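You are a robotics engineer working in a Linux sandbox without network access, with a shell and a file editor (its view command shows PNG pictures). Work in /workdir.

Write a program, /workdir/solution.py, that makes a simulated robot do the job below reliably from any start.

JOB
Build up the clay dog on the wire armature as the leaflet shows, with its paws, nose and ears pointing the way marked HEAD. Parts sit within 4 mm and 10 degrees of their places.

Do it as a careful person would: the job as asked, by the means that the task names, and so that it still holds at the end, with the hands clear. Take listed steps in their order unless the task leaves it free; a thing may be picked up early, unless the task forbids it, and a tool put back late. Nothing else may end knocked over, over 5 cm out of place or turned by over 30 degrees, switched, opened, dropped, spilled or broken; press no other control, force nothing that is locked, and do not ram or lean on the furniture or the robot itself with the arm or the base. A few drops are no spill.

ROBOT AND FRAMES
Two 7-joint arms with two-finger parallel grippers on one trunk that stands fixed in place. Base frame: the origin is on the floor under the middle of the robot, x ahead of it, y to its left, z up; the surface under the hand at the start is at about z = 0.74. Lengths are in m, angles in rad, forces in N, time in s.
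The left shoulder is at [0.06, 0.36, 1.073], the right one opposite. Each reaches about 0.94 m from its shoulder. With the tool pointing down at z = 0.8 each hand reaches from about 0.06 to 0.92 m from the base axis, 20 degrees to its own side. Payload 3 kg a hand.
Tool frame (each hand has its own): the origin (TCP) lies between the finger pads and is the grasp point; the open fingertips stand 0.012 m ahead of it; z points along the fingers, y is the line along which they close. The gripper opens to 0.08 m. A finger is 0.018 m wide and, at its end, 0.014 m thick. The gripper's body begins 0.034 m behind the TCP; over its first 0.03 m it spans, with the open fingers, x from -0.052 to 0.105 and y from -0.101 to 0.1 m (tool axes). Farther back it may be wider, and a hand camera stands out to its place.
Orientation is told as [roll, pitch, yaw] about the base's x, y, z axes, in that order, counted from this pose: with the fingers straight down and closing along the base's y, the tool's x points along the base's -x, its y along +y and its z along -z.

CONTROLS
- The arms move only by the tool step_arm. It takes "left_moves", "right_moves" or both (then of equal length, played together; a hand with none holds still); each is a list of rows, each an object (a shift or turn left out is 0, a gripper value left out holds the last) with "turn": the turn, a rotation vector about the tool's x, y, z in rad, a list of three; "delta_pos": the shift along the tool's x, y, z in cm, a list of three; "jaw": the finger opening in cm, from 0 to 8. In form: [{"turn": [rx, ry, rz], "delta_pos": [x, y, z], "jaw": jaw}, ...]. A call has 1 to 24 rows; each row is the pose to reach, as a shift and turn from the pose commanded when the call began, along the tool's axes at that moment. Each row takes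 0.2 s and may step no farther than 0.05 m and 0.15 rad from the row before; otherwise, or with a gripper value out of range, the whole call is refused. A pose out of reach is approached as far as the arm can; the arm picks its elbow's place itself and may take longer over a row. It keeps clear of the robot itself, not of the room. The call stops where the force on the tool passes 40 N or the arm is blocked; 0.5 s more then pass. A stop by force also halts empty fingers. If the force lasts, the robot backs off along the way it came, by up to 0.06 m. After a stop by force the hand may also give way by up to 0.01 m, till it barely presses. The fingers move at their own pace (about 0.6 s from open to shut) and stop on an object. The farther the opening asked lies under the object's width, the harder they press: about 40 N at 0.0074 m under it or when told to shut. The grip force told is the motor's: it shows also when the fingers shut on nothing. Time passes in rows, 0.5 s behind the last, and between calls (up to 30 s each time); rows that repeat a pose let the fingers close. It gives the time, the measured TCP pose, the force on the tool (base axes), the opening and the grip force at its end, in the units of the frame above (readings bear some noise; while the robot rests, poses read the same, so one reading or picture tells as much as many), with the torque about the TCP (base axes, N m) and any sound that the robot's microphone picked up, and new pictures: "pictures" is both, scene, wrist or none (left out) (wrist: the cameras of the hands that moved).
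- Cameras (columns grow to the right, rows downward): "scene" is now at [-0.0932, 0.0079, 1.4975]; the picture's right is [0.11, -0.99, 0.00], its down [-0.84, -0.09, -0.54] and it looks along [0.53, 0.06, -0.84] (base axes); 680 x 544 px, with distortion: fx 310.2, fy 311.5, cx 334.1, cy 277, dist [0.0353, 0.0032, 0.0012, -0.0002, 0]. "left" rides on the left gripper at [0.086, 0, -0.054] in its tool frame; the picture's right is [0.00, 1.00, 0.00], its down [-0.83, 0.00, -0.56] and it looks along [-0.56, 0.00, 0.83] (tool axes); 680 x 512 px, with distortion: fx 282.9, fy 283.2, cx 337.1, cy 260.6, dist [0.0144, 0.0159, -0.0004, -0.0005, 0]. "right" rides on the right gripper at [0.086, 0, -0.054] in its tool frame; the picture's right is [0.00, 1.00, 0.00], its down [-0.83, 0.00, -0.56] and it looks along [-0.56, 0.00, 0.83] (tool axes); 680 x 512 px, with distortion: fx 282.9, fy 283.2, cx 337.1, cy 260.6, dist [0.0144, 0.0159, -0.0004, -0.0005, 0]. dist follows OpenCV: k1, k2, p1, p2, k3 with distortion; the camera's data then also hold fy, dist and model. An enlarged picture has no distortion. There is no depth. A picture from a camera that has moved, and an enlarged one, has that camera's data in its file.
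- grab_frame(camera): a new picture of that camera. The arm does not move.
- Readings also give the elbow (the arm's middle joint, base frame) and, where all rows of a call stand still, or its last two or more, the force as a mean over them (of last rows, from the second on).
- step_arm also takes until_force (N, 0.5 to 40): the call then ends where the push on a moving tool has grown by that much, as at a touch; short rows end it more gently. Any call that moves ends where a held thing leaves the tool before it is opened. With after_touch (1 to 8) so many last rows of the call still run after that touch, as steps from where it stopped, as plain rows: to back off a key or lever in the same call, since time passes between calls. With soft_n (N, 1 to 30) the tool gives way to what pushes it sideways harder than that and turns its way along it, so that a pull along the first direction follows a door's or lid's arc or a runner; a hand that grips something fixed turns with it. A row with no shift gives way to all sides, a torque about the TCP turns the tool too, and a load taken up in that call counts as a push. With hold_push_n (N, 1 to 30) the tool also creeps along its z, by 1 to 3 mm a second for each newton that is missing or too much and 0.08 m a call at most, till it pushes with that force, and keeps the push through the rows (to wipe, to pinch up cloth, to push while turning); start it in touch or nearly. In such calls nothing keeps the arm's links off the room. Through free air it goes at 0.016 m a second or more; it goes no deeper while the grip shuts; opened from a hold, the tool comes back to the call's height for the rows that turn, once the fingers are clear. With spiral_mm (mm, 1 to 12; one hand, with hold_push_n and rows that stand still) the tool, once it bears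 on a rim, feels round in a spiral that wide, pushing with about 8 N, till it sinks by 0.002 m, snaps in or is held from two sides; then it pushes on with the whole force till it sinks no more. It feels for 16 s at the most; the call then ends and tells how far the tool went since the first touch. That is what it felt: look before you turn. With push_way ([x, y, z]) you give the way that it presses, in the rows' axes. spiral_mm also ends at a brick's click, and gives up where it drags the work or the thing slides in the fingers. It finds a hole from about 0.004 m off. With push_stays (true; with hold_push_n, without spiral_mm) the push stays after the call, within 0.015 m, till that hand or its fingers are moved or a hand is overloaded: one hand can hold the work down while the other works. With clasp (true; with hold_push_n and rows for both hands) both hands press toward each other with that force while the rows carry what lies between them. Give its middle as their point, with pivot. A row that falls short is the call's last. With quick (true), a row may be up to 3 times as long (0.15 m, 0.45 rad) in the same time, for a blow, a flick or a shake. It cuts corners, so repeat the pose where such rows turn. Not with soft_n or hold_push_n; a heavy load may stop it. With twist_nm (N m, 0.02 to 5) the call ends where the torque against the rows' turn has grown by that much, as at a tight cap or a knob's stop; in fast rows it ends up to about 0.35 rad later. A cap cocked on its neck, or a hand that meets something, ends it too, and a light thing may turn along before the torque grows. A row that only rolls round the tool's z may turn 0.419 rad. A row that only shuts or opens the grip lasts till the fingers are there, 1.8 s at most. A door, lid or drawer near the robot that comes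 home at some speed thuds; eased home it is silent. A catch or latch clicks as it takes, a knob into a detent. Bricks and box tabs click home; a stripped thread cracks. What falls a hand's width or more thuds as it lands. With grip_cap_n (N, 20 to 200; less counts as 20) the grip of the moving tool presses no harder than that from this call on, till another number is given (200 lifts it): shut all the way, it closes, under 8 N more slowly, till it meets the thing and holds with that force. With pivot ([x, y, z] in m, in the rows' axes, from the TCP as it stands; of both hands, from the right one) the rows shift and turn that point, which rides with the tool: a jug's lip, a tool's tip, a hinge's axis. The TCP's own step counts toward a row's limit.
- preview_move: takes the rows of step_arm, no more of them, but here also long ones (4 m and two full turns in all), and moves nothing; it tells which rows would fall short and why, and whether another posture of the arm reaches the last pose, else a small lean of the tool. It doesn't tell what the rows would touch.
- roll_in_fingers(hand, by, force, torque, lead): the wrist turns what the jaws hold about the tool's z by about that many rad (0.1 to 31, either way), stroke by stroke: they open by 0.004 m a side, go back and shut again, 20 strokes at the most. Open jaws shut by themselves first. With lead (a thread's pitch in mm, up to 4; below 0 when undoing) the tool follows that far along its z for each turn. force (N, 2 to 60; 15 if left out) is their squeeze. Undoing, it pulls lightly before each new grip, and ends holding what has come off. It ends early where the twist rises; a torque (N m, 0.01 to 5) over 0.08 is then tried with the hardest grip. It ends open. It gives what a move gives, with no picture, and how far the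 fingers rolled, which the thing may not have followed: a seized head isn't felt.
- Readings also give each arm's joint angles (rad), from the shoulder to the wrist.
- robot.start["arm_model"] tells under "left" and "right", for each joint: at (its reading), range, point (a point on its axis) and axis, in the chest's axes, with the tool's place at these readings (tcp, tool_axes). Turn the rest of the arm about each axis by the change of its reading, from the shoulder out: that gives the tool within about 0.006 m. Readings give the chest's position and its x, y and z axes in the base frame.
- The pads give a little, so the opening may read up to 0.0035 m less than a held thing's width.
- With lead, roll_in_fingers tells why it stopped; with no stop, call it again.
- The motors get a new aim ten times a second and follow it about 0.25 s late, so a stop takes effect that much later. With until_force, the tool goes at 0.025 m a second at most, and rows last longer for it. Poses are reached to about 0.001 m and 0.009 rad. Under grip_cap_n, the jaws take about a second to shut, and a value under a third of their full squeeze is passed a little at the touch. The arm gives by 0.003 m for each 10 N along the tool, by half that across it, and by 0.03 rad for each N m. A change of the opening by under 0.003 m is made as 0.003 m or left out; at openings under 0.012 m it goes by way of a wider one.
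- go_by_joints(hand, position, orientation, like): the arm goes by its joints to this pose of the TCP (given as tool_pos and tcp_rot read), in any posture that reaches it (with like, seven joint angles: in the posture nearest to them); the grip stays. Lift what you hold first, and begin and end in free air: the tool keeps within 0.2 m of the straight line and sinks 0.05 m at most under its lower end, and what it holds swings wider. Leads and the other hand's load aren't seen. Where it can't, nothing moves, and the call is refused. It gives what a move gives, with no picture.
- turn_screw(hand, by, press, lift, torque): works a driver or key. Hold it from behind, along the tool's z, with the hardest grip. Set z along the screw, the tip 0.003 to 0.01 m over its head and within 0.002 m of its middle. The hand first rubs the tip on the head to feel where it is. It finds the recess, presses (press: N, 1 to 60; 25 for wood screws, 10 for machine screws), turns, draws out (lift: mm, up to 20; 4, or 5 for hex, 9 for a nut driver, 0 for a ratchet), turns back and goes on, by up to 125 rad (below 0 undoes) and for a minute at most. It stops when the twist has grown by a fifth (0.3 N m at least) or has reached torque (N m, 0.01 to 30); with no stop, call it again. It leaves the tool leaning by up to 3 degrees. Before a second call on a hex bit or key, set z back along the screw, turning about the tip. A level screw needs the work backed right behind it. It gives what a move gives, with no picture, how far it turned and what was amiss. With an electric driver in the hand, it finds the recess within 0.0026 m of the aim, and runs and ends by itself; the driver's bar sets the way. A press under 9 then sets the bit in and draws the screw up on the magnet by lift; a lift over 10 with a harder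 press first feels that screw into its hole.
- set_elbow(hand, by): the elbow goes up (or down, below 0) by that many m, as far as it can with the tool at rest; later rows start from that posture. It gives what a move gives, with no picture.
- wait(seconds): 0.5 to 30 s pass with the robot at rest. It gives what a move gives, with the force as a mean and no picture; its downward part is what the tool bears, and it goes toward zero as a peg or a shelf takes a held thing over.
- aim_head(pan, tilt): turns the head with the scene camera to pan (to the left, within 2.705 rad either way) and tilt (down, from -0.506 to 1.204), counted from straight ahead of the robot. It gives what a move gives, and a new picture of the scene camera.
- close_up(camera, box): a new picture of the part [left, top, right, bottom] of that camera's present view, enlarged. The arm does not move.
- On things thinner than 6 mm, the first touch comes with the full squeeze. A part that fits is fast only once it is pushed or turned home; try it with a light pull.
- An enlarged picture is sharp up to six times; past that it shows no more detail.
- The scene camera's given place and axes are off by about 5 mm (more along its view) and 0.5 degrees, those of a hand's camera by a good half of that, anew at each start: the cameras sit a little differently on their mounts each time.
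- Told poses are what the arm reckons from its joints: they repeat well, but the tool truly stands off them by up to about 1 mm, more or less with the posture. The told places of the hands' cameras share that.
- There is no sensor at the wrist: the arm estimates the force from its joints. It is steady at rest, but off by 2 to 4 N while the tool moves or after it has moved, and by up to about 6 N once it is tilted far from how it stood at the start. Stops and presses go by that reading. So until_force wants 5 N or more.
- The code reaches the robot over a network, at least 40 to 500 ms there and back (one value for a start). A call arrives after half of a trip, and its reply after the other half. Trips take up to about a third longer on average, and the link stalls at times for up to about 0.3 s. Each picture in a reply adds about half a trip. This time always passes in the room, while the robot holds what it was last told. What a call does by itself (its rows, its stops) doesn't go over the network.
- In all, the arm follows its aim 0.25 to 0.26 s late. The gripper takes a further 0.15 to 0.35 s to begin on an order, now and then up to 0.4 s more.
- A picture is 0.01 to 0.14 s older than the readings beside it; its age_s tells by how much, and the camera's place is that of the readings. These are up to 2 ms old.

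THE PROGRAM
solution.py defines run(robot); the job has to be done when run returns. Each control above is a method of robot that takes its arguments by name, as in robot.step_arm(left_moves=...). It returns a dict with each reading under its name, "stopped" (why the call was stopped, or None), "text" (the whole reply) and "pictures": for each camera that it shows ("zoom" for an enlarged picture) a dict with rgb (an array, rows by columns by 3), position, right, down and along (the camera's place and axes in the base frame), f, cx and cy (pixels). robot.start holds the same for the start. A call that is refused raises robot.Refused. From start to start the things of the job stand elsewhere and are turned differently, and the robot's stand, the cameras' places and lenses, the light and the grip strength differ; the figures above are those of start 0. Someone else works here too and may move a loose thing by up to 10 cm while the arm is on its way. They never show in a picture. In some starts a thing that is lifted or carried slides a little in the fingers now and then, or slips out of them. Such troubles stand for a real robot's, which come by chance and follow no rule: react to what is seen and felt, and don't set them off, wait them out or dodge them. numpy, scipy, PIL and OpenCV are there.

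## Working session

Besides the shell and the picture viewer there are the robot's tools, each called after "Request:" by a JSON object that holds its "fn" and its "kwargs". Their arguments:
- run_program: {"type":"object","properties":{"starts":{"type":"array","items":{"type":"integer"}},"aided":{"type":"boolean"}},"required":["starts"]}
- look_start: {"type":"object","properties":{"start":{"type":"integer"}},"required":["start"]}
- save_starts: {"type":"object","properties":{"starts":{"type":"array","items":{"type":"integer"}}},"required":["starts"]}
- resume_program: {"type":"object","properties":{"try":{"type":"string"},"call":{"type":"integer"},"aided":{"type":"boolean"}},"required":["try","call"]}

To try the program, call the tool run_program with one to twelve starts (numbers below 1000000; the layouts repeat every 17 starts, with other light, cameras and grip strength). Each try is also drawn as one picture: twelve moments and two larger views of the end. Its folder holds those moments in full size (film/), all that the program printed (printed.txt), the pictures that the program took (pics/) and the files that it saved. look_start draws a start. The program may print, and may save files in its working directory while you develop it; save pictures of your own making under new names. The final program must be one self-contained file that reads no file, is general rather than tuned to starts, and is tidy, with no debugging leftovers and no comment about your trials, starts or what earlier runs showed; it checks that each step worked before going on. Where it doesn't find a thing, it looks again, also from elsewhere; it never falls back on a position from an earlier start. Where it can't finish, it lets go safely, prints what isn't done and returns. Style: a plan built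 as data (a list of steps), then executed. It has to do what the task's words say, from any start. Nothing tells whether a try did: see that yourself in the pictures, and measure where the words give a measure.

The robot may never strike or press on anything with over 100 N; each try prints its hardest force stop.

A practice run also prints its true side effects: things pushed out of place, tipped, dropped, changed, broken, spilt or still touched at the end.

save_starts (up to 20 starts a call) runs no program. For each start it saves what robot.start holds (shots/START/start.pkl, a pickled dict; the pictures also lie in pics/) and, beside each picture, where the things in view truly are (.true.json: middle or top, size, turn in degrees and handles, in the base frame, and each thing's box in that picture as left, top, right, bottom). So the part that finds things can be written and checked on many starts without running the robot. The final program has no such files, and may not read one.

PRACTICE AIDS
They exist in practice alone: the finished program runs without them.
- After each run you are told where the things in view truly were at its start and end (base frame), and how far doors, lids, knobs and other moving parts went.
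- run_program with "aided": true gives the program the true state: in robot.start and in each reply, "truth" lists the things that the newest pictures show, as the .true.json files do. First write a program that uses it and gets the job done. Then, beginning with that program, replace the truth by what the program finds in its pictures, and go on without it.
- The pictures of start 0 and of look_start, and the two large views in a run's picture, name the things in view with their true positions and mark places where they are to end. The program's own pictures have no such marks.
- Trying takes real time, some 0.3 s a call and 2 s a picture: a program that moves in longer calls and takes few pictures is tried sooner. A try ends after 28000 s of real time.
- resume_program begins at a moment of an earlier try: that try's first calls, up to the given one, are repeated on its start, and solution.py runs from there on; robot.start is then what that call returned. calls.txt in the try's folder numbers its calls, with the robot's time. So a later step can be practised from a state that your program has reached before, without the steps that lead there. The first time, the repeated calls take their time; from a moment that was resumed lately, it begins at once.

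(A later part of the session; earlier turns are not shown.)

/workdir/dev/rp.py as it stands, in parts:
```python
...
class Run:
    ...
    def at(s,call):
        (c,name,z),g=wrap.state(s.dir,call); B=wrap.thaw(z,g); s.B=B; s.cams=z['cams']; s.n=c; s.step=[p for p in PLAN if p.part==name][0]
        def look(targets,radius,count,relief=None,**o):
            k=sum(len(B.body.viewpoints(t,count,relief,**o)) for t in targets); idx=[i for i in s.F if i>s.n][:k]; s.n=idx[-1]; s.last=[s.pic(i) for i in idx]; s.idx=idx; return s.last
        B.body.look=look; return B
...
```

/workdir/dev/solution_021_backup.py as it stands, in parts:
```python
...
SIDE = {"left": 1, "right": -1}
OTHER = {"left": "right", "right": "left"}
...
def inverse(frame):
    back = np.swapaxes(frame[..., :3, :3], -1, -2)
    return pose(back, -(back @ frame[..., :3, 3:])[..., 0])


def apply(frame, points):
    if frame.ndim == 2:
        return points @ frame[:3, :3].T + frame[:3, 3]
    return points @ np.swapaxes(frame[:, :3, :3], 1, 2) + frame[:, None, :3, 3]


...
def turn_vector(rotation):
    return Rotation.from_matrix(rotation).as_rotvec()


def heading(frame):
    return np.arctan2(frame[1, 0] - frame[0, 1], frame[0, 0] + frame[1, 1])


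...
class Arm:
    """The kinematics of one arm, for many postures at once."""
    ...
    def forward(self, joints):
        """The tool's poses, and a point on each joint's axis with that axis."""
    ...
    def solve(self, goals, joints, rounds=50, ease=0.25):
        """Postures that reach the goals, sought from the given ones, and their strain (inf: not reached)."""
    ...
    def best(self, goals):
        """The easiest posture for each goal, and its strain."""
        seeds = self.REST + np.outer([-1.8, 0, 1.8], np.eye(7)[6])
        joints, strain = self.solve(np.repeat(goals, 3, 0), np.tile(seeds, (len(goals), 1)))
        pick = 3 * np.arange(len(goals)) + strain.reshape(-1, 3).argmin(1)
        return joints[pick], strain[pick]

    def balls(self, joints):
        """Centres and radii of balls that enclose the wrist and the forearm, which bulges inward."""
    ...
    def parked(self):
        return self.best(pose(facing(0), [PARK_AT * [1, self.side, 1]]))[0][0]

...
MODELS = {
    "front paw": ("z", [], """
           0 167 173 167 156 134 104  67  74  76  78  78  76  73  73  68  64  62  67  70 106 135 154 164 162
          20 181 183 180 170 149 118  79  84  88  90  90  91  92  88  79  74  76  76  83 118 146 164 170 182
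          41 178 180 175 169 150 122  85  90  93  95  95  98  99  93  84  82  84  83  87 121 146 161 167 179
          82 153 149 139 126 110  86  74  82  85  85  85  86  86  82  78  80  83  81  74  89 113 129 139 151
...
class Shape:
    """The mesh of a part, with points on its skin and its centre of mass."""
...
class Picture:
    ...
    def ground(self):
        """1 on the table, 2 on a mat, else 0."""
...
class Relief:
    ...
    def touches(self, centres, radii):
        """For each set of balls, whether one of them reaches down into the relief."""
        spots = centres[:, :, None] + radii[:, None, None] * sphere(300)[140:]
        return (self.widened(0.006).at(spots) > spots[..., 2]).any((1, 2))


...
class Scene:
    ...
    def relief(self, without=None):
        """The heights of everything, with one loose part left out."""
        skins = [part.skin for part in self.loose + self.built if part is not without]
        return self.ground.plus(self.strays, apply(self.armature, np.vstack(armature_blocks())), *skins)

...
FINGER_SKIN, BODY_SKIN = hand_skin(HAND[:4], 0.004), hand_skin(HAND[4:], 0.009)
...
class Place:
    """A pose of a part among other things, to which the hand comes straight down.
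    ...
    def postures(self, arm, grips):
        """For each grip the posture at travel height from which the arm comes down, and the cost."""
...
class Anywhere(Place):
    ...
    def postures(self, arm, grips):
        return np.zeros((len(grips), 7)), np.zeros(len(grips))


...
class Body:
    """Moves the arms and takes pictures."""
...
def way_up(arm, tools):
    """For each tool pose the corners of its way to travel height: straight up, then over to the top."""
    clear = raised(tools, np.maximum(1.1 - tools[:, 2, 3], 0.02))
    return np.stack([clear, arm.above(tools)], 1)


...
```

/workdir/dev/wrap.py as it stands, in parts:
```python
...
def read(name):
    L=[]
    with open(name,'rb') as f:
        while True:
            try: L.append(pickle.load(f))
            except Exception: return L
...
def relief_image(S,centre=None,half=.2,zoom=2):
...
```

```bash
cd /workdir/dev && cat > k1.py <<'EOF'
from rp import *
np.set_printoptions(precision=2)
for run,a,b,h in (('140',214,216,'left'),('140',263,264,'left'),('23',807,811,'left'),('23',864,864,'left'),('23',918,918,'left'),('173',612,613,'left'),('40',1098,1106,'left')):
    L=wrap.read(glob.glob('/workdir/runs/022_start'+run)[0]+'/rec.pkl'); print('==',run); arm=Arm(L[0][2],h)
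    for i in range(a,b+1):
        n,kw,r=L[i]
        if isinstance(r,str): print(i,n,r[:80]); continue
        if h+'_tool_pos' not in r or n in('wait','close_up'): continue
        q=np.array(r[h+'_joint angles']); c,rad=arm.balls(q[None])
        print(i,n,'tcp',np.round(r[h+'_tool_pos'],2).tolist(),'q',q.round(2).tolist(),'elbow',np.round(r[h+'_elbow'],2).tolist(),'wrist',c[0,2].round(2).tolist(),'maxy %.2f'%(c[0,:,1]+rad).max(),'F',r[h+'_wrist_force'],(r['stopped'] or '')[:70],('goal',np.round(kw['position'],2).tolist(),np.round(kw['like'],2).tolist()) if n=='go_by_joints' and r['stopped'] else '')
EOF
export OMP_NUM_THREADS=1 OPENBLAS_NUM_THREADS=1; python3 k1.py; grep -B3 "^613 " ../runs/022_start173/log.txt | cut -c1-200 | head -n 5; grep -B6 "^1102 " ../runs/022_start40/log.txt | cut -c1-200
```

```text
== 140
214 step_arm tcp [0.36, 0.48, 0.77] q [-0.24, 0.39, 0.27, 2.73, -1.59, 1.12, 0.1] elbow [0.25, 0.39, 1.34] wrist [0.35, 0.35, 0.96] maxy 0.46 F [-0.3, 3.5, 1.2]  
215 step_arm tcp [0.36, 0.48, 0.77] q [-0.24, 0.39, 0.27, 2.72, -1.57, 1.12, 0.09] elbow [0.25, 0.38, 1.33] wrist [0.35, 0.35, 0.96] maxy 0.46 F [-0.3, 2.8, -0.2]  
216 step_arm tcp [0.36, 0.48, 0.76] q [-0.29, 0.43, 0.29, 2.7, -1.61, 1.11, 0.11] elbow [0.26, 0.4, 1.33] wrist [0.35, 0.35, 0.95] maxy 0.47 F [0.5, 0.8, 0.6] stopped in row 2 (left hand): the force on the tool passed its limit a 
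== 140
263 step_arm tcp [0.36, 0.48, 0.77] q [-0.26, 0.39, 0.26, 2.72, -1.58, 1.12, 0.09] elbow [0.25, 0.39, 1.33] wrist [0.35, 0.35, 0.96] maxy 0.47 F [0.5, 2.4, 1.7]  
264 step_arm tcp [0.36, 0.48, 0.76] q [-0.28, 0.44, 0.28, 2.7, -1.6, 1.13, 0.12] elbow [0.26, 0.39, 1.33] wrist [0.36, 0.35, 0.95] maxy 0.47 F [0.7, 5.7, 6.0] stopped in row 2 (left hand): the force on the tool passed its limit a 
== 23
807 go_by_joints tcp [0.27, 0.61, 1.19] q [-0.64, -0.74, -0.18, 2.42, -0.12, 1.46, -1.27] elbow [-0.07, 0.28, 1.36] wrist [0.21, 0.55, 1.4] maxy 0.67 F [-1.1, -0.4, -1.4]  
810 go_by_joints tcp [0.35, 0.65, 1.24] q [-0.58, -0.47, -0.14, 2.11, -0.09, 1.49, -1.64] elbow [-0.0, 0.33, 1.39] wrist [0.29, 0.59, 1.44] maxy 0.70 F [0.0, -1.9, -1.3] stopped (left hand): the force on the tool passed its limit at 83 N (t ('goal', [0.72, 0.61, 1.19], [-0.36, 0.57, -0.01, 0.96, 0.01, 1.62, -2.99])
811 go_by_joints tcp [0.36, 0.62, 1.19] q [-0.52, -0.52, -0.15, 2.28, -0.08, 1.38, -0.64] elbow [-0.02, 0.33, 1.39] wrist [0.29, 0.57, 1.4] maxy 0.68 F [-0.6, 1.3, 0.6]  
== 23
864 go_by_joints tcp [0.36, 0.65, 1.24] q [-0.58, -0.46, -0.14, 2.11, -0.09, 1.5, -1.63] elbow [-0.0, 0.33, 1.39] wrist [0.29, 0.59, 1.44] maxy 0.70 F [-0.5, -3.1, -1.6] stopped (left hand): the force on the tool passed its limit at 70 N (t ('goal', [0.72, 0.61, 1.19], [-0.36, 0.57, -0.01, 0.96, 0.01, 1.62, -2.99])
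== 23
918 go_by_joints tcp [0.36, 0.65, 1.24] q [-0.58, -0.46, -0.14, 2.11, -0.09, 1.5, -1.63] elbow [-0.0, 0.33, 1.39] wrist [0.29, 0.59, 1.44] maxy 0.70 F [-1.8, -0.8, -1.7] stopped (left hand): the force on the tool passed its limit at 77 N (t ('goal', [0.72, 0.61, 1.19], [-0.36, 0.57, -0.01, 0.96, 0.01, 1.62, -2.99])
== 173
612 step_arm tcp [0.7, 0.1, 0.79] q [0.58, 0.97, -0.11, 1.33, -0.47, 1.14, 1.77] elbow [0.32, 0.2, 1.18] wrist [0.63, 0.04, 0.99] maxy 0.23 F [-3.5, 2.0, -1.3]  
613 step_arm tcp [0.7, 0.1, 0.79] q [0.58, 0.97, -0.11, 1.33, -0.47, 1.14, 1.77] elbow [0.32, 0.2, 1.18] wrist [0.63, 0.04, 0.99] maxy 0.23 F [-3.5, 2.1, -1.5] stopped in row 1 (left hand): the arm was blocked (forearm on somethin 
== 40
1100 go_by_joints tcp [0.5, 0.27, 1.17] q [0.11, -0.35, 0.08, 2.19, 0.03, 1.3, 1.3] elbow [0.03, 0.36, 1.4] wrist [0.41, 0.29, 1.38] maxy 0.42 F [-0.9, -2.6, -1.4]  
1101 go_by_joints tcp [0.3, 0.51, 1.19] q [-0.62, -0.61, -0.34, 2.42, 0.56, 1.82, 0.99] elbow [-0.05, 0.31, 1.38] wrist [0.19, 0.62, 1.35] maxy 0.74 F [1.4, -0.6, -2.2]  
1102 step_arm tcp [0.3, 0.51, 1.17] q [-0.62, -0.6, -0.35, 2.45, 0.55, 1.78, 0.96] elbow [-0.05, 0.32, 1.38] wrist [0.2, 0.62, 1.34] maxy 0.74 F [1.2, -1.0, -1.6] stopped in row 2 (left hand): the arm was blocked; the commanded pose  
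1103 go_by_joints tcp [0.3, 0.51, 1.17] q [-0.62, -0.6, -0.34, 2.45, 0.55, 1.78, 0.96] elbow [-0.05, 0.32, 1.38] wrist [0.2, 0.62, 1.34] maxy 0.74 F [1.1, -0.1, -1.2] stopped (left hand): the arm was blocked; the commanded pose is now th ('goal', [0.42, 0.29, 1.19], [-0.03, -0.25, -0.08, 2.09, 0.52, 1.93, -2.76])
1104 step_arm tcp [0.3, 0.51, 1.17] q [-0.62, -0.6, -0.34, 2.45, 0.55, 1.78, 0.96] elbow [-0.05, 0.32, 1.38] wrist [0.2, 0.62, 1.34] maxy 0.74 F [1.2, -0.2, -0.6]  
1106 step_arm tcp [0.3, 0.51, 1.18] q [-0.62, -0.61, -0.34, 2.45, 0.55, 1.79, 0.96] elbow [-0.05, 0.32, 1.38] wrist [0.2, 0.62, 1.34] maxy 0.74 F [0.8, -1.0, -0.5] stopped in row 2 (left hand): the arm was blocked; the commanded pose  
576 1075s c52 measure hind paw left [0.2, 0.1, -1.1, -0.4, -1.0, -1.1] 0.92
590 1111s c52 TROUBLE the left hand did not get there: out of reach
606 1137s c54 move hind paw stage 11.8 l w26 | (0.706 0.111) up  0 tilt-30 roll+15 az  61 c0.0 drop0 | (0.619 0.438) up 88 tilt+55 roll-13 az 104 c1.5 drop6
613 1156s c54   STOP step_arm stopped in row 1 (left hand): the arm was blocked (forearm on something outside); the commanded pose is now th 
613 1156s c54 TROUBLE the left hand did not get there: stopped in row 1 (left hand): the arm was blocked (forearm on something outside); the commanded pose is now the measured one
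1057 2095s c76  hover [0.3, 0.1, -0.1, -0.6, -0.5, -1.2]
1058 2097s c76   STOP step_arm stopped in row 4 (left hand): the force on the tool changed by as much as was asked; the commanded pose now li 
1058 2097s c76  peck -0.1 [1.4, 0.7, 0.6]
1078 2132s c80 move neck stage 5.6 l w35 | (0.421 0.280) up  0 tilt-45 roll+15 az-147 c0.0 drop0 | (0.317 0.475) up 97 tilt+52 roll -2 az 107 c0.0 drop0
1087 2158s c80 grasp 34.6 33.5 [-0.5, 0.2, 0.2, 0.5, -0.2, 0.0]
1099 2180s c80 measure neck left [-0.2, -0.8, -1.1, 0.5, -1.1, 0.1] 0.9
1102 2188s c81   STOP step_arm stopped in row 2 (left hand): the arm was blocked; the commanded pose is now the measured one 
```

View /workdir/runs/022_start23/film.png

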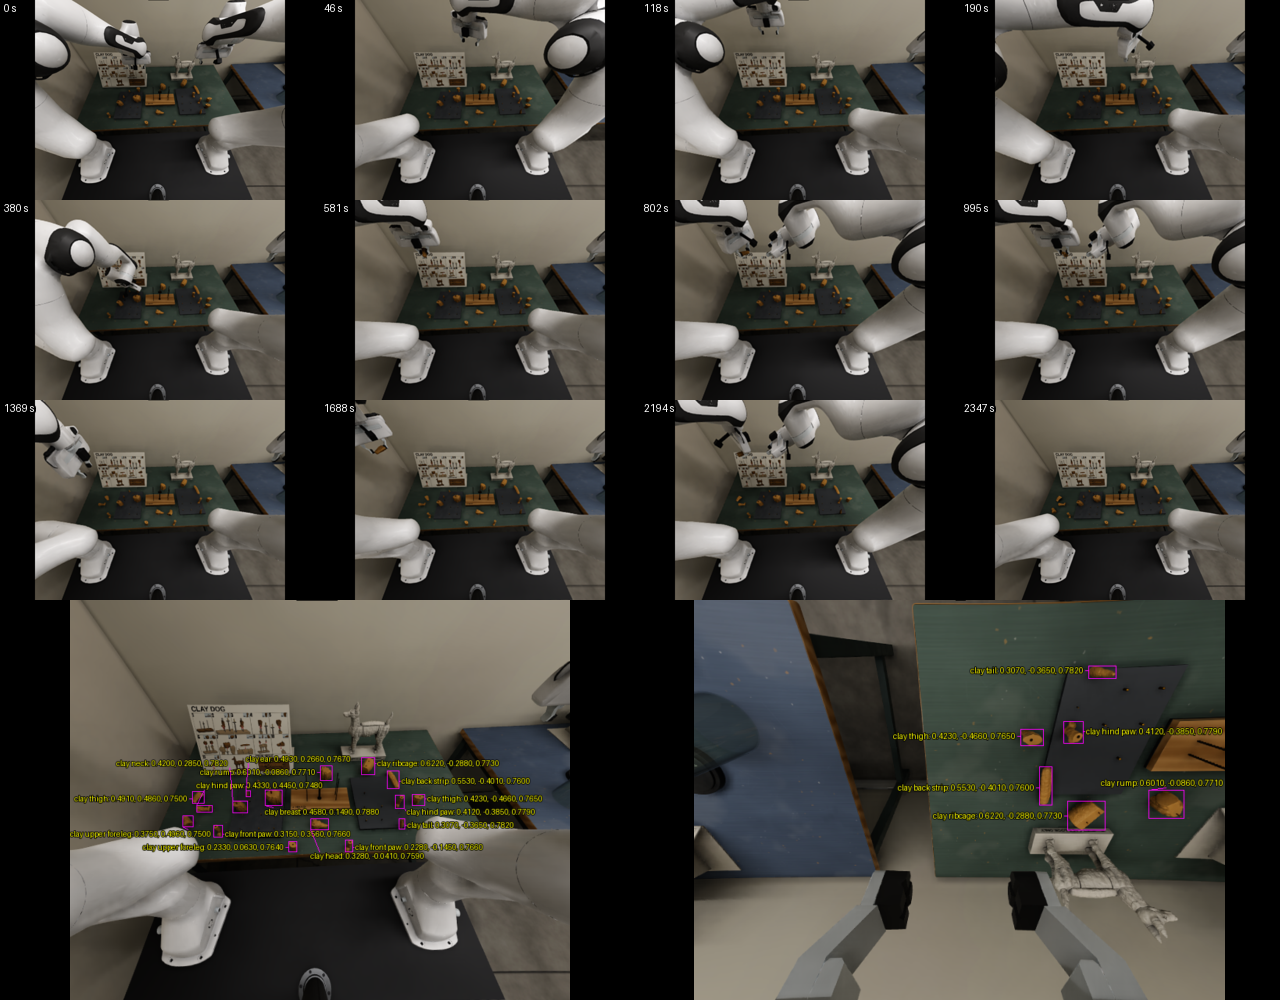

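```bash
cd /workdir/dev && cat > k2.py <<'EOF'
from rp import *
np.set_printoptions(precision=3)
seen=set()
for d in sorted(glob.glob('/workdir/runs/01[5-8]_*'),key=lambda d:int(d.split('start')[1])%17):
    n=int(d.split('start')[1])
    if not os.path.exists(d+'/states.pkl'): continue
    z=wrap.read(d+'/states.pkl')[0][2]; e=z['d']['edge'][:,0]; A=z['d']['armature']
    print(n%17,n,'arm',A[:2,3].round(3),'yaw %.1f'%(np.degrees(heading(A))-90),'edge x',e[:,0].min().round(3),e[:,0].max().round(3),'y',e[:,1].min().round(3),e[:,1].max().round(3))
L=wrap.read('/workdir/runs/022_start40/rec.pkl')
for i in range(1101,1110):
    r=L[i][2]
    if not isinstance(r,str): print(i,L[i][0],[l for l in r['text'].split('\n') if not re.match(r'(time_s|left_|right_|chest|head pan)',l)],r.get('left_tool_pos'),r.get('left_wrist_torque'),r.get('left_grip_width'))
EOF
export OMP_NUM_THREADS=1 OPENBLAS_NUM_THREADS=1; sed -i '1a import os' k2.py; python3 k2.py; ls ../runs/022_start40/film ../runs/022_start173/film | tr '\n' ' '
```

```text
0 170 arm [0.501 0.   ] yaw 0.0 edge x 0.266 0.923 y -0.62 0.619
0 119 arm [ 0.499 -0.001] yaw 0.0 edge x 0.266 0.92 y -0.62 0.619
0 136 arm [ 0.5   -0.001] yaw -0.0 edge x 0.266 0.923 y -0.62 0.619
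1 137 arm [0.5 0. ] yaw -0.0 edge x 0.266 0.953 y -0.62 0.619
1 171 arm [0.5 0. ] yaw -0.1 edge x 0.266 0.947 y -0.62 0.619
2 172 arm [0.5  0.05] yaw 0.0 edge x 0.266 0.971 y -0.593 0.619
2 155 arm [0.499 0.05 ] yaw 0.1 edge x 0.266 0.971 y -0.593 0.619
3 156 arm [ 0.55 -0.05] yaw 0.0 edge x 0.314 0.977 y -0.62 0.595
3 122 arm [ 0.55  -0.051] yaw -0.1 edge x 0.314 0.977 y -0.62 0.595
3 173 arm [ 0.55 -0.05] yaw -0.1 edge x 0.317 0.977 y -0.62 0.592
4 140 arm [ 0.5   -0.001] yaw -0.0 edge x 0.266 0.92 y -0.62 0.619
4 174 arm [0.5 0. ] yaw 0.0 edge x 0.266 0.911 y -0.62 0.619
5 175 arm [0.549 0.099] yaw 0.0 edge x 0.311 0.977 y -0.542 0.619
5 141 arm [0.549 0.1  ] yaw 0.0 edge x 0.308 0.977 y -0.542 0.619
5 124 arm [0.55  0.099] yaw -0.1 edge x 0.314 0.977 y -0.545 0.619
6 159 arm [ 0.45 -0.05] yaw -0.1 edge x 0.218 0.92 y -0.62 0.592
7 160 arm [0.449 0.099] yaw 0.0 edge x 0.215 0.92 y -0.542 0.619
8 178 arm [0.5   0.049] yaw -0.0 edge x 0.266 0.971 y -0.593 0.619
8 144 arm [0.501 0.05 ] yaw -0.1 edge x 0.266 0.974 y -0.593 0.619
8 127 arm [0.501 0.049] yaw -0.0 edge x 0.266 0.971 y -0.596 0.619
9 162 arm [0.549 0.05 ] yaw 0.0 edge x 0.314 0.977 y -0.593 0.619
10 163 arm [ 0.55 -0.  ] yaw -0.1 edge x 0.314 0.95 y -0.62 0.619
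11 147 arm [0.65 0.05] yaw 0.1 edge x 0.413 0.977 y -0.593 0.619
11 130 arm [0.65 0.05] yaw -0.1 edge x 0.413 0.977 y -0.599 0.619
11 181 arm [0.651 0.05 ] yaw -0.0 edge x 0.416 0.977 y -0.593 0.619
12 131 arm [0.599 0.001] yaw 0.0 edge x 0.359 0.977 y -0.62 0.619
12 148 arm [ 0.6 -0. ] yaw -0.0 edge x 0.359 0.977 y -0.62 0.619
12 182 arm [0.602 0.   ] yaw 0.0 edge x 0.359 0.977 y -0.62 0.619
13 166 arm [0.499 0.1  ] yaw 0.1 edge x 0.266 0.971 y -0.542 0.619
14 167 arm [0.549 0.049] yaw 0.0 edge x 0.311 0.977 y -0.593 0.619
15 168 arm [0.55 0.  ] yaw -0.0 edge x 0.314 0.95 y -0.62 0.619
15 185 arm [0.55 0.  ] yaw -0.0 edge x 0.314 0.95 y -0.62 0.619
16 169 arm [0.551 0.049] yaw -0.1 edge x 0.317 0.977 y -0.596 0.619
1101 go_by_joints ['the left wrist leant on something, up to 13 N'] [0.3038, 0.5122, 1.1906] [0.12, 0.02, -0.24] 0.0335
1102 step_arm ["left joints allow a turn about the tool's z of: [5.585, -1.222]", 'the left wrist leant on something, up to 56 N', 'stops so far: 1', 'stopped in row 2 (left hand): the arm was blocked; the commanded pose is now the measured one'] [0.3041, 0.5119, 1.1743] [0.13, 0.18, -0.08] 0.0335
1103 go_by_joints ['the left wrist leant on something, up to 32 N', 'stops so far: 2', 'stopped (left hand): the arm was blocked; the commanded pose is now the measured one'] [0.3043, 0.5123, 1.1743] [0.13, 0.18, -0.06] 0.0335
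1104 step_arm ["left joints allow a turn about the tool's z of: [5.585, -1.222]", 'the left wrist leant on something, up to 13 N', 'heard: thud', 'stops so far: 2'] [0.3041, 0.5122, 1.1744] [0.11, 0.17, -0.07] 0.0586
1105 wait ['the left wrist leant on something, up to 13 N', 'stops so far: 2'] [0.3041, 0.5122, 1.1744] [0.1, 0.18, -0.06] 0.0586
1106 step_arm ["left joints allow a turn about the tool's z of: [5.76, -1.222]", 'the left wrist leant on something, up to 34 N', 'stops so far: 3', 'stopped in row 2 (left hand): the arm was blocked; the commanded pose is now the measured one'] [0.3041, 0.512, 1.1768] [0.16, 0.18, 0.0] 0.0586
1107 go_by_joints ['the left wrist leant on something, up to 6 N', 'stops so far: 3'] [0.2092, 0.4057, 1.1898] [0.24, 0.25, -0.05] 0.0586
1108 wait ['stops so far: 3'] [0.2094, 0.4056, 1.1898] [0.33, 0.3, -0.08] 0.0586
1109 close_up ['5.92 times; it has an f, cx and cy of its own'] None None None
../runs/022_start173/film: 00_0s.png 01_46s.png 02_121s.png 03_193s.png 04_317s.png 05_608s.png 06_753s.png 07_1042s.png 08_1286s.png 09_1586s.png 10_2169s.png 11_2372s.png  ../runs/022_start40/film: 00_0s.png 01_72s.png 02_120s.png 03_245s.png 04_487s.png 05_674s.png 06_937s.png 07_1160s.png 08_1590s.png 09_2179s.png 10_2415s.png 11_2692s.png 
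```

View /workdir/runs/022_start40/pics/000_scene.png

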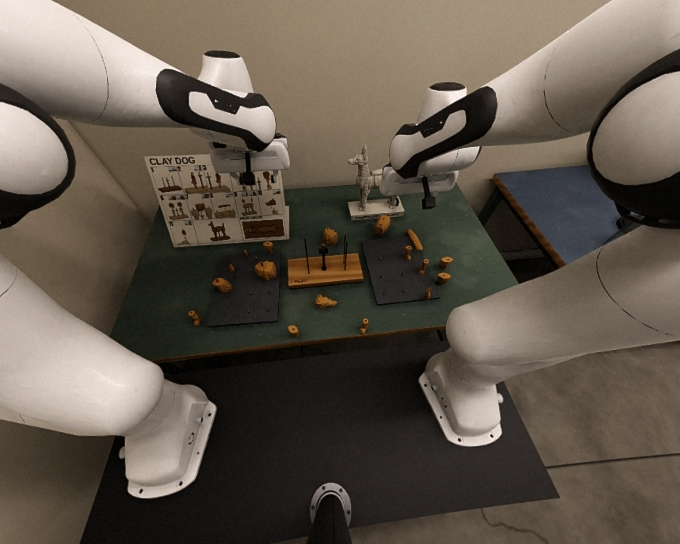

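```bash
cd /workdir/dev && cat > k3.py <<'EOF'
from rp import *
import os,collections
kinds=collections.Counter()
for d in sorted(glob.glob('/workdir/runs/'+sys.argv[1])):
    if not os.path.exists(d+'/rec.pkl'): continue
    L=wrap.read(d+'/rec.pkl'); arms={h:Arm(L[0][2],h) for h in SIDE}; last=-9
    for i,(n,kw,r) in enumerate(L):
        if isinstance(r,str) or i==0: continue
        for l in r['text'].split('\n'):
            if re.match(r'(time_s|left_|right_|chest|head pan|stops so far)',l) or 'joints allow' in l or 'of its own' in l: continue
            kinds[re.sub(r'[-\d.]+','#',l)[:110]]+=1
            if 'leant' in l or 'blocked' in l:
                h='left' if 'left' in l else 'right'; q=np.array(r[h+'_joint angles']); c,rad=arms[h].balls(q[None])
                if i>last+1: print(d[-12:],'L%d'%(int(d.split('start')[1])%17),i,n,l[:60],'tcp',np.round(r[h+'_tool_pos'],2).tolist(),'wrist',c[0,2].round(2).tolist())
                last=i
for k,v in kinds.most_common(): print(v,k)
EOF
export OMP_NUM_THREADS=1 OPENBLAS_NUM_THREADS=1; python3 k3.py '0[12][025678]_*'
```

```text
016_start147 L11 1049 step_arm the left forearm leant on something, up to 46 N tcp [0.78, 0.16, 0.8] wrist [0.64, 0.2, 0.98]
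022_start173 L3 562 step_arm the left forearm leant on something, up to 6 N tcp [0.7, 0.1, 0.79] wrist [0.59, 0.08, 0.98]
022_start173 L3 587 step_arm the left forearm leant on something, up to 4 N tcp [0.7, 0.11, 0.79] wrist [0.59, 0.08, 0.98]
022_start173 L3 612 step_arm the left forearm leant on something, up to 10 N tcp [0.7, 0.1, 0.79] wrist [0.63, 0.04, 0.99]
/022_start40 L6 1101 go_by_joints the left wrist leant on something, up to 13 N tcp [0.3, 0.51, 1.19] wrist [0.19, 0.62, 1.35]
509 hardest press of base, trunk or arm so far: # N
80 stopped in row # (left hand): the force on the tool changed by as much as was asked; the commanded pose now li
44 stopped in row # (right hand): the force on the tool changed by as much as was asked; the commanded pose now l
14 left hand out of reach, approached as far as the arm can: row # (row #: the arm would meet the other arm; shor
9 the left forearm leant on something, up to # N
8 heard: thud
7 stopped in row # (left hand): the held thing left the tool; the commanded pose is now the measured one
7 the left wrist leant on something, up to # N
4 stopped (left hand): the held thing left the tool; the commanded pose is now the measured one
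3 stopped (left hand): the force on the tool passed its limit at # N (the readings are from after the stop); the
2 stopped (right hand): the held thing left the tool; the commanded pose is now the measured one
2 stopped in row # (right hand): the held thing left the tool; the commanded pose is now the measured one
2 stopped in row # (left hand): the arm was blocked (forearm on something outside); the commanded pose is now th
2 stopped in row # (left hand): the force on the tool passed its limit at # N (the readings are from after the s
2 heard: thud, thud
2 stopped in row # (left hand): the arm was blocked; the commanded pose is now the measured one
1 heard: thud, thud, thud
1 stopped (left hand): the arm was blocked; the commanded pose is now the measured one
```

```bash
cd /workdir/dev && cat > k4.py <<'EOF'
from rp import *
import os
for d in sorted(glob.glob('/workdir/runs/0[12][025678]_*')):
    if not os.path.exists(d+'/rec.pkl'): continue
    L=wrap.read(d+'/rec.pkl'); arms={h:Arm(L[0][2],h) for h in SIDE}; last=-9
    for i,(n,kw,r) in enumerate(L):
        if isinstance(r,str) or i==0: continue
        for l in r['text'].split('\n'):
            if 'out of reach' in l:
                h='left' if l.startswith('left') else 'right'; q=np.array(r[h+'_joint angles']); c,rad=arms[h].balls(q[None])
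                if i>last+1: print(d[-12:],i,l[58:220],'\n    tcp',np.round(r[h+'_tool_pos'],2).tolist(),'q',q.round(2).tolist(),'wrist',c[0,2].round(2).tolist(),'elbow',np.round(r[h+'_elbow'],2).tolist(),'other',np.round(r[OTHER[h]+'_tool_pos'],2).tolist())
                last=i
L=wrap.read('/workdir/runs/022_start173/rec.pkl'); arm=Arm(L[0][2],'left')
for i in (562,587,612):
    r=L[i][2]; q=np.array(r['left_joint angles']); c,rad=arm.balls(q[None]); print(i,q.round(2).tolist(),c[0].round(3).tolist(),r['left_elbow'])
print(L[0][2]['arm_model']['left']['point'])
EOF
export OMP_NUM_THREADS=1 OPENBLAS_NUM_THREADS=1; python3 k4.py; python3 - <<'EOF'
from rp import *
R=Run('/workdir/runs/018_start173'); B=R.at(300); im=wrap.relief_image(B.scene,zoom=1); cv2.imwrite('/workdir/v/a.png',im)
H=B.scene.ground.heights; 
for x in (.70,.72,.74,.76,.78,.8,.82,.84): print(x,[round(float(B.scene.ground.at(np.array([x,y]))),2) for y in np.arange(-.1,.3,.03)])
EOF
```

```text
015_start124 748 row 6 (row 6: the arm would meet the other arm; short by 0.024 m and 0.0 rad) 
    tcp [0.37, -0.21, 1.0] q [1.12, 0.37, 0.17, 1.88, -1.16, 1.12, -1.14] wrist [0.22, -0.16, 1.16] elbow [0.13, 0.18, 1.34] other [0.36, -0.62, 1.19]
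017_start156 372 row 8 (row 8: the arm would meet the other arm; short by 0.019 m and 0.0 rad) 
    tcp [0.36, -0.32, 0.94] q [1.23, 0.58, -0.03, 1.71, -1.16, 0.59, -1.38] wrist [0.27, -0.19, 1.1] elbow [0.14, 0.13, 1.29] other [0.36, -0.62, 1.19]
018_start171 1087 row 7 (row 7: the arm would meet the other arm; short by 0.039 m and 0.0 rad) 
    tcp [0.33, -0.12, 0.98] q [1.1, 0.28, 0.22, 2.01, -0.9, 1.34, -0.65] wrist [0.2, -0.13, 1.16] elbow [0.12, 0.2, 1.35] other [0.36, -0.62, 1.19]
018_start173 358 row 8 (row 8: the arm would meet the other arm; short by 0.013 m and 0.0 rad) 
    tcp [0.36, -0.32, 0.94] q [1.22, 0.58, -0.02, 1.71, -1.17, 0.58, -1.37] wrist [0.27, -0.19, 1.1] elbow [0.14, 0.13, 1.29] other [0.36, -0.62, 1.19]
022_start141 713 row 6 (row 6: the arm would meet the other arm; short by 0.026 m and 0.0 rad) 
    tcp [0.37, -0.21, 1.01] q [1.16, 0.36, 0.13, 1.88, -1.12, 1.12, -1.17] wrist [0.22, -0.16, 1.17] elbow [0.12, 0.18, 1.34] other [0.36, -0.62, 1.19]
022_start173 840 row 5 (row 5: the arm would meet the other arm; short by 0.038 m and 0.0 rad) 
    tcp [0.39, -0.18, 0.95] q [1.11, 0.43, 0.15, 1.95, -1.31, 1.17, -0.86] wrist [0.23, -0.14, 1.11] elbow [0.14, 0.17, 1.33] other [0.36, -0.62, 1.19]
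022_start175 701 row 6 (row 6: the arm would meet the other arm; short by 0.031 m and 0.0 rad) 
    tcp [0.36, -0.21, 1.01] q [1.13, 0.36, 0.17, 1.88, -1.14, 1.14, -1.16] wrist [0.21, -0.16, 1.17] elbow [0.13, 0.19, 1.34] other [0.36, -0.62, 1.19]
562 [0.64, 0.85, -0.2, 1.6, -0.55, 0.78, 1.99] [[0.662, 0.039, 0.918], [0.645, 0.008, 0.978], [0.592, 0.08, 0.985], [0.537, 0.042, 0.95], [0.484, 0.057, 1.008], [0.456, 0.089, 1.082], [0.443, 0.131, 1.165], [0.393, 0.148, 1.226]] [0.303, 0.2001, 1.221]
587 [0.63, 0.85, -0.19, 1.6, -0.55, 0.79, 1.99] [[0.662, 0.039, 0.916], [0.645, 0.008, 0.976], [0.592, 0.08, 0.983], [0.537, 0.042, 0.949], [0.484, 0.057, 1.007], [0.457, 0.089, 1.081], [0.444, 0.132, 1.164], [0.395, 0.149, 1.225]] [0.304, 0.2009, 1.2211]
612 [0.58, 0.97, -0.11, 1.33, -0.47, 1.14, 1.77] [[0.694, 0.023, 0.915], [0.691, -0.015, 0.974], [0.627, 0.045, 0.993], [0.576, -0.0, 0.962], [0.518, 0.022, 1.013], [0.484, 0.066, 1.078], [0.464, 0.121, 1.151], [0.409, 0.147, 1.204]] [0.321, 0.1989, 1.1849]
[[0.06, 0.36, 0.0], [0.06, 0.36, 0.0], [0.0768, 0.3545, 0.3155], [0.153, 0.3231, 0.3109], [0.5008, 0.179, 0.199], [0.5008, 0.179, 0.199], [0.5821, 0.1452, 0.092]]
0.7 [0.74, 0.74, 0.74, 0.74, 0.74, 0.74, 0.74, 0.74, 0.74, 0.74, 0.74, 0.75, 0.74, 0.74]
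0.72 [0.74, 0.74, 0.74, 0.74, 0.74, 0.74, 0.74, 0.74, 0.74, 0.74, 0.74, 0.74, 0.74, 0.74]
0.74 [0.74, 0.74, 0.74, 0.74, 0.74, 0.74, 0.74, 0.74, 0.74, 0.74, 0.74, 0.74, 0.74, 0.74]
0.76 [0.74, 0.74, 0.74, 0.74, 0.74, 0.74, 0.74, 0.74, 0.74, 0.74, 0.74, 0.74, 0.74, 0.74]
0.78 [0.74, 0.74, 0.74, 0.74, 0.74, 0.74, 0.74, 0.74, 0.74, 0.74, 0.74, 0.74, 0.74, 0.74]
0.8 [0.74, 0.74, 0.74, 0.74, 0.74, 0.74, 0.74, 0.74, 0.74, 0.74, 0.74, 0.74, 0.74, 0.74]
0.82 [0.8, 0.8, 0.8, 0.8, 0.8, 0.8, 0.8, 0.8, 0.79, 0.79, 0.79, 0.79, 0.79, 0.78]
0.84 [0.87, 0.87, 0.87, 0.87, 0.87, 0.87, 0.87, 0.87, 0.86, 0.86, 0.86, 0.86, 0.86, 0.85]
```

View /workdir/runs/022_start173/film/07_1042s.png

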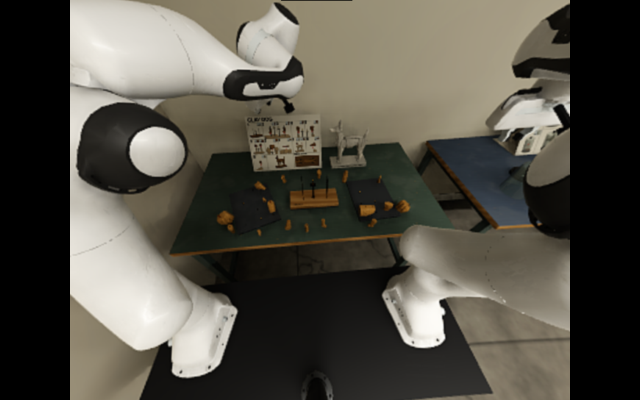

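```bash
cd /workdir/dev && cat > k5.py <<'EOF'
from rp import *
import os
def extent(arm,Q):
    c,rad=arm.balls(Q); T=arm.forward(Q)[0]; s=arm.side
    return (s*apply(T,BODY_SKIN[::3,:3])[...,1]).max(1),(s*c[...,1]+rad).max(1)
L=wrap.read('/workdir/runs/022_start23/rec.pkl'); arm=Arm(L[0][2],'left')
a,b=np.array(L[807][2]['left_joint angles']),np.array(L[810][1]['like']); print('23 at stop',extent(arm,np.array([L[810][2]['left_joint angles']])),'path',extent(arm,np.linspace(a,b,11))[0].round(3))
L=wrap.read('/workdir/runs/022_start40/rec.pkl'); arm=Arm(L[0][2],'left'); print('40',extent(arm,np.array([L[1101][2]['left_joint angles']])))
print('parked',extent(arm,arm.parked[None]),arm.parked.round(2))
for d in sorted(glob.glob('/workdir/runs/0[12][025678]_*'),key=lambda d:int(d.split('start')[1])%17):
    if not os.path.exists(d+'/rec.pkl'): continue
    L=wrap.read(d+'/rec.pkl'); arm=Arm(L[0][2],'left'); Q=[np.array(r['left_joint angles']) for n,k,r in L if not isinstance(r,str) and 'left_joint angles' in r]
    P=np.vstack([np.linspace(a,b,8) for a,b in zip(Q,Q[1:]) if np.abs(a-b).max()>.01]); h,w=extent(arm,P)
    print('L%d'%(int(d.split('start')[1])%17),d[-12:],'hand %.3f balls %.3f'%(h.max(),w.max()),end=' | ')
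L=wrap.read('/workdir/runs/022_start173/rec.pkl'); arm=Arm(L[0][2],'left'); B=Run('/workdir/runs/018_start173').at(180); rel=B.scene.relief()
print('\ntouches',rel.touches(*arm.balls(np.array([L[i][2]['left_joint angles'] for i in (562,587,612)]))))
EOF
export OMP_NUM_THREADS=1 OPENBLAS_NUM_THREADS=1; python3 k5.py
```

```text
23 at stop (array([0.7]), array([0.7])) path [0.7 0.7 0.7 0.8 0.8 0.8 0.8 0.8 0.7 0.7 0.7]
40 (array([0.7]), array([0.7]))
parked (array([0.7]), array([0.7])) [-0.5 -0.5 -0.1  2.3 -0.1  1.4 -0.6]
L0 018_start170 hand 0.734 balls 0.707 | L0 020_start170 hand 0.734 balls 0.684 | L0 015_start119 hand 0.725 balls 0.721 | L0 016_start136 hand 0.733 balls 0.718 | L1 016_start137 hand 0.726 balls 0.719 | L1 022_start171 hand 0.735 balls 0.702 | L1 018_start171 hand 0.725 balls 0.722 | L2 018_start172 hand 0.726 balls 0.704 | L2 017_start155 hand 0.725 balls 0.705 | L3 017_start156 hand 0.748 balls 0.702 | L3 015_start122 hand 0.731 balls 0.696 | L3 022_start173 hand 0.728 balls 0.739 | L3 018_start173 hand 0.731 balls 0.696 | L4 022_start140 hand 0.726 balls 0.708 | L4 022_start174 hand 0.726 balls 0.762 | L4 016_start140 hand 0.726 balls 0.719 | L4 018_start174 hand 0.729 balls 0.720 | L5 022_start141 hand 0.725 balls 0.682 | L5 022_start175 hand 0.726 balls 0.682 | L5 018_start175 hand 0.726 balls 0.683 | L5 016_start141 hand 0.726 balls 0.684 | L5 015_start124 hand 0.735 balls 0.686 | L6 /022_start23 hand 0.740 balls 0.745 | L6 017_start159 hand 0.725 balls 0.688 | L6 /022_start40 hand 0.735 balls 0.745 | L7 017_start160 hand 0.782 balls 0.799 | L8 018_start178 hand 0.739 balls 0.704 | L8 016_start144 hand 0.741 balls 0.704 | L8 015_start127 hand 0.746 balls 0.699 | L9 017_start162 hand 0.742 balls 0.722 | L10 017_start163 hand 0.729 balls 0.706 | L11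 016_start147 hand 0.726 balls 0.706 | L11 015_start130 hand 0.725 balls 0.682 | L11 022_start181 hand 0.742 balls 0.775 | L11 018_start181 hand 0.730 balls 0.721 | L12 015_start131 hand 0.747 balls 0.708 | L12 016_start148 hand 0.734 balls 0.707 | L12 022_start182 hand 0.731 balls 0.763 | L12 018_start182 hand 0.729 balls 0.708 | L13 017_start166 hand 0.738 balls 0.698 | L14 017_start167 hand 0.736 balls 0.722 | L15 017_start168 hand 0.732 balls 0.687 | L15 018_start185 hand 0.733 balls 0.709 | L16 017_start169 hand 0.735 balls 0.721 | 
touches [ True  True  True]
```

```bash
cd /workdir/dev && cat > k6.py <<'EOF'
from rp import *
import grips
from j1 import features
sh={n:Shape(n) for n in MODELS}
E=[]
for d in sorted(glob.glob('/workdir/runs/022_*')):
    for r in wrap.read(d+'/grips.pkl'):
        r['run']=d.split('start')[1]; t=r['trouble'] or ''; r['up']=np.degrees(np.arccos(r['part'][2,2].clip(-1,1)))
        r['out']='miss' if 'missed' in t else 'fell' if 'slipped' in t or 'left the tool' in t else None
        if r['got']:
            dd=inverse(r['grip'])@r['got'][0][0]; r['d']=np.r_[np.degrees(turn_vector(dd[:3,:3])),dd[:3,3]*1e3]
            dd=inverse(r['got'][0][0])@r['got'][-1][0]; r['d2']=np.r_[np.degrees(turn_vector(dd[:3,:3])),dd[:3,3]*1e3]
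            r['out']=r['out'] or ('moved' if np.linalg.norm(r['d'][3:])>4 or np.linalg.norm(r['d'][:3])>9 else 'ok')
        if r['out'] and r['f']: E.append(r)
if __name__=='__main__':
  print(len(E),{o:sum(r['out']==o for r in E) for o in ('ok','moved','miss','fell')},'creep>1deg',sum('d2' in r and np.linalg.norm(r['d2'][:3])>1.5 for r in E))
  for r in sorted(E,key=lambda r:(r['name'],r['up'])):
    if r['out']!='ok':
        f=r['f']; R=r['part'][:3,:3]@r['grip'][:3,:3]; print(r['run'],r['n'],r['name'][:7],r['out'],'up%.0f t%.0f r%.0f w%.0f'%(r['up'],np.degrees(np.arctan2(R[2,0],-R[2,2])),np.degrees(np.arcsin(R[2,1])),f['width']*1e3),'sl%.2f tw%.2f ne%.2f fa%.2f me%.2f op%.1f co%.1f ap%.0f rim%.1f c%.0f'%(f['slope'],f['twist'],f['near'],f['far'],f['mean'],f['off_pad'],f['cover'],f['apart']*1e3,f['rim']*1e3,f['c']),r['d'].round().astype(int).tolist() if 'd' in r else '')
EOF
export OMP_NUM_THREADS=1 OPENBLAS_NUM_THREADS=1; python3 k6.py
```

```text
217 {'ok': 186, 'moved': 14, 'miss': 11, 'fell': 6} creep>1deg 3
171 509 hind pa miss up0 t-45 r15 w25 sl0.19 tw0.11 ne0.13 fa0.25 me0.13 op0.8 co0.6 ap2 rim2.0 c6 
175 615 hind pa miss up90 t24 r2 w57 sl0.19 tw0.13 ne0.08 fa0.10 me0.09 op0.6 co1.0 ap5 rim2.2 c4 
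23 693 thigh miss up0 t-30 r-15 w38 sl0.12 tw0.17 ne0.00 fa0.01 me0.10 op0.1 co1.6 ap6 rim5.5 c4 
171 702 thigh fell up0 t-30 r-0 w41 sl0.20 tw0.20 ne0.05 fa0.14 me0.05 op0.7 co0.7 ap7 rim2.5 c8 
182 807 thigh miss up1 t-31 r-15 w38 sl0.08 tw0.21 ne0.01 fa0.06 me0.06 op0.5 co1.1 ap7 rim2.9 c6 
140 740 thigh fell up79 t-19 r-3 w40 sl0.17 tw0.25 ne0.13 fa0.14 me0.04 op0.6 co1.2 ap9 rim1.3 c11 
171 787 thigh fell up79 t-19 r-3 w39 sl0.17 tw0.21 ne0.13 fa0.19 me0.06 op0.7 co1.1 ap7 rim1.0 c8 [-8, 2, 0, 0, -2, -1]
182 879 thigh miss up86 t43 r-9 w38 sl0.19 tw0.19 ne0.06 fa0.22 me0.11 op0.7 co1.0 ap5 rim1.6 c7 
171 966 thigh moved up86 t7 r-1 w53 sl0.23 tw0.14 ne0.08 fa0.09 me0.01 op0.4 co1.4 ap7 rim2.3 c5 [-1, 2, -10, 0, -1, 0]
182 722 thigh fell up86 t56 r-13 w28 sl0.45 tw0.15 ne0.22 fa0.24 me0.24 op0.7 co0.9 ap4 rim1.2 c23 
171 1227 upper f moved up0 t-30 r0 w21 sl0.26 tw0.08 ne0.19 fa0.20 me0.18 op0.7 co1.2 ap3 rim1.8 c7 [-9, -3, -10, 2, -1, 0]
174 349 upper f moved up0 t-30 r-0 w23 sl0.32 tw0.13 ne0.16 fa0.26 me0.19 op0.7 co0.6 ap3 rim1.1 c11 [4, -1, 9, 1, 2, -1]
173 218 upper f miss up0 t-45 r-15 w30 sl0.22 tw0.30 ne0.09 fa0.15 me0.12 op0.7 co1.1 ap8 rim2.1 c18 
40 192 upper f miss up0 t-30 r0 w27 sl0.31 tw0.22 ne0.15 fa0.34 me0.18 op0.8 co0.4 ap5 rim1.4 c16 
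173 702 upper f miss up0 t-30 r-15 w30 sl0.24 tw0.27 ne0.09 fa0.09 me0.12 op0.6 co1.1 ap7 rim1.9 c15 
23 192 upper f moved up0 t-30 r15 w30 sl0.26 tw0.28 ne0.09 fa0.25 me0.10 op0.6 co0.9 ap8 rim2.1 c17 [-11, 9, -37, -4, 6, 1]
173 191 upper f miss up0 t-45 r15 w28 sl0.24 tw0.21 ne0.19 fa0.23 me0.15 op0.7 co0.6 ap5 rim1.5 c12 
182 218 upper f moved up0 t-30 r0 w23 sl0.30 tw0.14 ne0.12 fa0.19 me0.17 op0.7 co0.7 ap4 rim1.5 c9 [7, -3, 14, 1, 3, -2]
182 191 upper f miss up0 t-45 r0 w26 sl0.26 tw0.24 ne0.09 fa0.12 me0.12 op0.6 co0.9 ap7 rim2.0 c12 
171 1171 upper f moved up83 t-38 r5 w24 sl0.33 tw0.11 ne0.18 fa0.18 me0.22 op0.7 co1.1 ap2 rim1.6 c11 [25, -4, -26, -1, 6, 2]
175 288 upper f moved up84 t54 r6 w25 sl0.27 tw0.20 ne0.17 fa0.22 me0.17 op0.7 co1.2 ap6 rim1.5 c11 [-12, 0, -15, 3, -3, 2]
171 1113 upper f moved up85 t11 r-7 w51 sl0.23 tw0.11 ne0.10 fa0.10 me0.14 op0.7 co0.7 ap4 rim2.0 c5 [-3, 3, 15, -2, 0, 0]
174 1001 upper f moved up85 t-25 r8 w27 sl0.35 tw0.22 ne0.20 fa0.21 me0.21 op0.8 co0.7 ap5 rim1.3 c17 [-9, 4, 4, -1, -3, -2]
174 293 upper f moved up85 t55 r-9 w25 sl0.41 tw0.15 ne0.19 fa0.20 me0.21 op0.7 co0.7 ap3 rim1.2 c18 [8, -1, 15, 3, 4, -1]
173 646 upper f moved up85 t-26 r-6 w32 sl0.21 tw0.21 ne0.02 fa0.12 me0.15 op0.5 co1.3 ap6 rim2.7 c9 [-13, 1, 0, 0, -2, 0]
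182 950 upper f moved up85 t40 r-2 w28 sl0.20 tw0.29 ne0.11 fa0.09 me0.09 op0.6 co1.0 ap9 rim1.9 c16 [29, -1, 29, -1, 6, 2]
182 1005 upper f miss up85 t-25 r2 w27 sl0.29 tw0.21 ne0.08 fa0.28 me0.09 op0.7 co0.3 ap5 rim1.4 c13 
175 1191 upper f fell up85 t-21 r14 w24 sl0.37 tw0.10 ne0.17 fa0.22 me0.18 op0.8 co0.8 ap3 rim1.2 c13 [-23, 6, -5, -1, -5, -2]
171 394 upper f moved up86 t53 r-7 w50 sl0.22 tw0.09 ne0.10 fa0.33 me0.09 op0.8 co1.0 ap2 rim2.1 c5 [-9, 2, -1, 1, -3, -4]
171 192 upper f moved up86 t-26 r0 w30 sl0.16 tw0.23 ne0.08 fa0.09 me0.12 op0.6 co1.3 ap6 rim2.8 c9 [7, 1, -6, 1, 1, 0]
171 1022 upper f fell up86 t2 r-4 w51 sl0.11 tw0.09 ne0.06 fa0.10 me0.04 op0.7 co1.2 ap3 rim2.2 c2 
```

```bash
cd /workdir/dev && cat > k7.py <<'EOF'
from rp import *
np.set_printoptions(precision=3)
L=wrap.read('/workdir/runs/022_start173/rec.pkl'); arm=Arm(L[0][2],'left'); R=Run('/workdir/runs/018_start173'); B=R.at(180); rel=B.scene.relief()
def tool(i): b=Body.__new__(Body); b.reading=L[i][2]; return b.tool('left')
for a,b in ((558,562),(607,612)):
    for i in range(a,b+1):
        if L[i][0] in('go_by_joints','step_arm'): print(i,L[i][0],np.round(L[i][2]['left_tool_pos'],3).tolist(),L[i][2]['left_joint angles'])
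    T=tool(b)[None]; clear,top=np.swapaxes(way_up(arm,T),0,1); q,_=arm.best(T)
    for g,e in ((clear,.1),(top,.1),(clear,.02),(T,.02)): q,s=arm.solve(g,q,24,e); print('   ',q[0],s)
    c,r=arm.balls(q); print(' touches',rel.touches(c,r),c[0,3],Place(None,np.eye(4),rel).postures(arm,T)[1])
EOF
export OMP_NUM_THREADS=1 OPENBLAS_NUM_THREADS=1; python3 k7.py; grep -E "^(55[0-9]|56[0-9]) " ../runs/022_start173/log.txt | cut -c1-200; head -n 1 ../runs/018_start173/log.txt
```

```text
558 go_by_joints [0.662, 0.125, 1.189] [0.703, 0.258, -0.211, 1.494, -0.478, 1.408, 1.651]
559 step_arm [0.696, 0.104, 0.887] [0.637, 0.656, -0.182, 1.653, -0.525, 0.909, 1.906]
561 step_arm [0.698, 0.105, 0.801] [0.641, 0.819, -0.199, 1.614, -0.545, 0.798, 1.976]
562 step_arm [0.698, 0.105, 0.787] [0.641, 0.848, -0.201, 1.6, -0.545, 0.782, 1.988]
    [ 0.801  0.441 -0.363  1.476 -0.392  1.255  1.669] [1.189]
    [ 0.675  0.259 -0.18   1.489 -0.484  1.415  1.656] [1.107]
    [ 0.688  0.428 -0.22   1.472 -0.455  1.272  1.702] [1.205]
    [ 0.893  0.916 -0.497  1.621 -0.207  0.713  1.801] [1.937]
 touches [False] [0.536 0.023 0.94 ] [1.02]
607 go_by_joints [0.36, 0.62, 1.19] [-0.504, -0.524, -0.168, 2.276, -0.086, 1.381, -0.634]
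608 go_by_joints [0.623, 0.148, 1.19] [0.588, 0.274, -0.059, 1.435, -0.503, 1.689, 1.536]
609 step_arm [0.698, 0.104, 0.888] [0.59, 0.791, -0.106, 1.381, -0.469, 1.262, 1.71]
611 step_arm [0.699, 0.104, 0.803] [0.586, 0.937, -0.113, 1.349, -0.471, 1.157, 1.759]
612 step_arm [0.701, 0.104, 0.79] [0.583, 0.967, -0.113, 1.33, -0.466, 1.145, 1.768]
    [ 0.692  0.64  -0.253  1.12  -0.374  1.624  1.496] [1.091]
    [ 0.627  0.274 -0.109  1.434 -0.486  1.682  1.526] [1.083]
    [ 0.614  0.632 -0.129  1.115 -0.442  1.64   1.527] [1.088]
    [ 0.678  0.978 -0.245  1.338 -0.347  1.117  1.713] [1.236]
 touches [ True] [ 0.576 -0.005  0.959] [inf]
557 1033s c52 move hind paw stage 9.3 l w25 | (0.705 0.110) up  0 tilt-30 roll -0 az  61 c0.0 drop0 | (0.616 0.436) up 90 tilt+60 roll -5 az 112 c2.7 drop11
564 1053s c52 grasp 25.0 24.0 [0.1, -0.1, -0.2, -0.2, -0.4, -1.3]
175 270s c15 armature [0.0, 0.0, -0.1, -50.1, -550.2, 768.0] {'left': array([-0.5, -0.4,  0. ]), 'right': array([0.5, 0.2, 0. ])} 17
```

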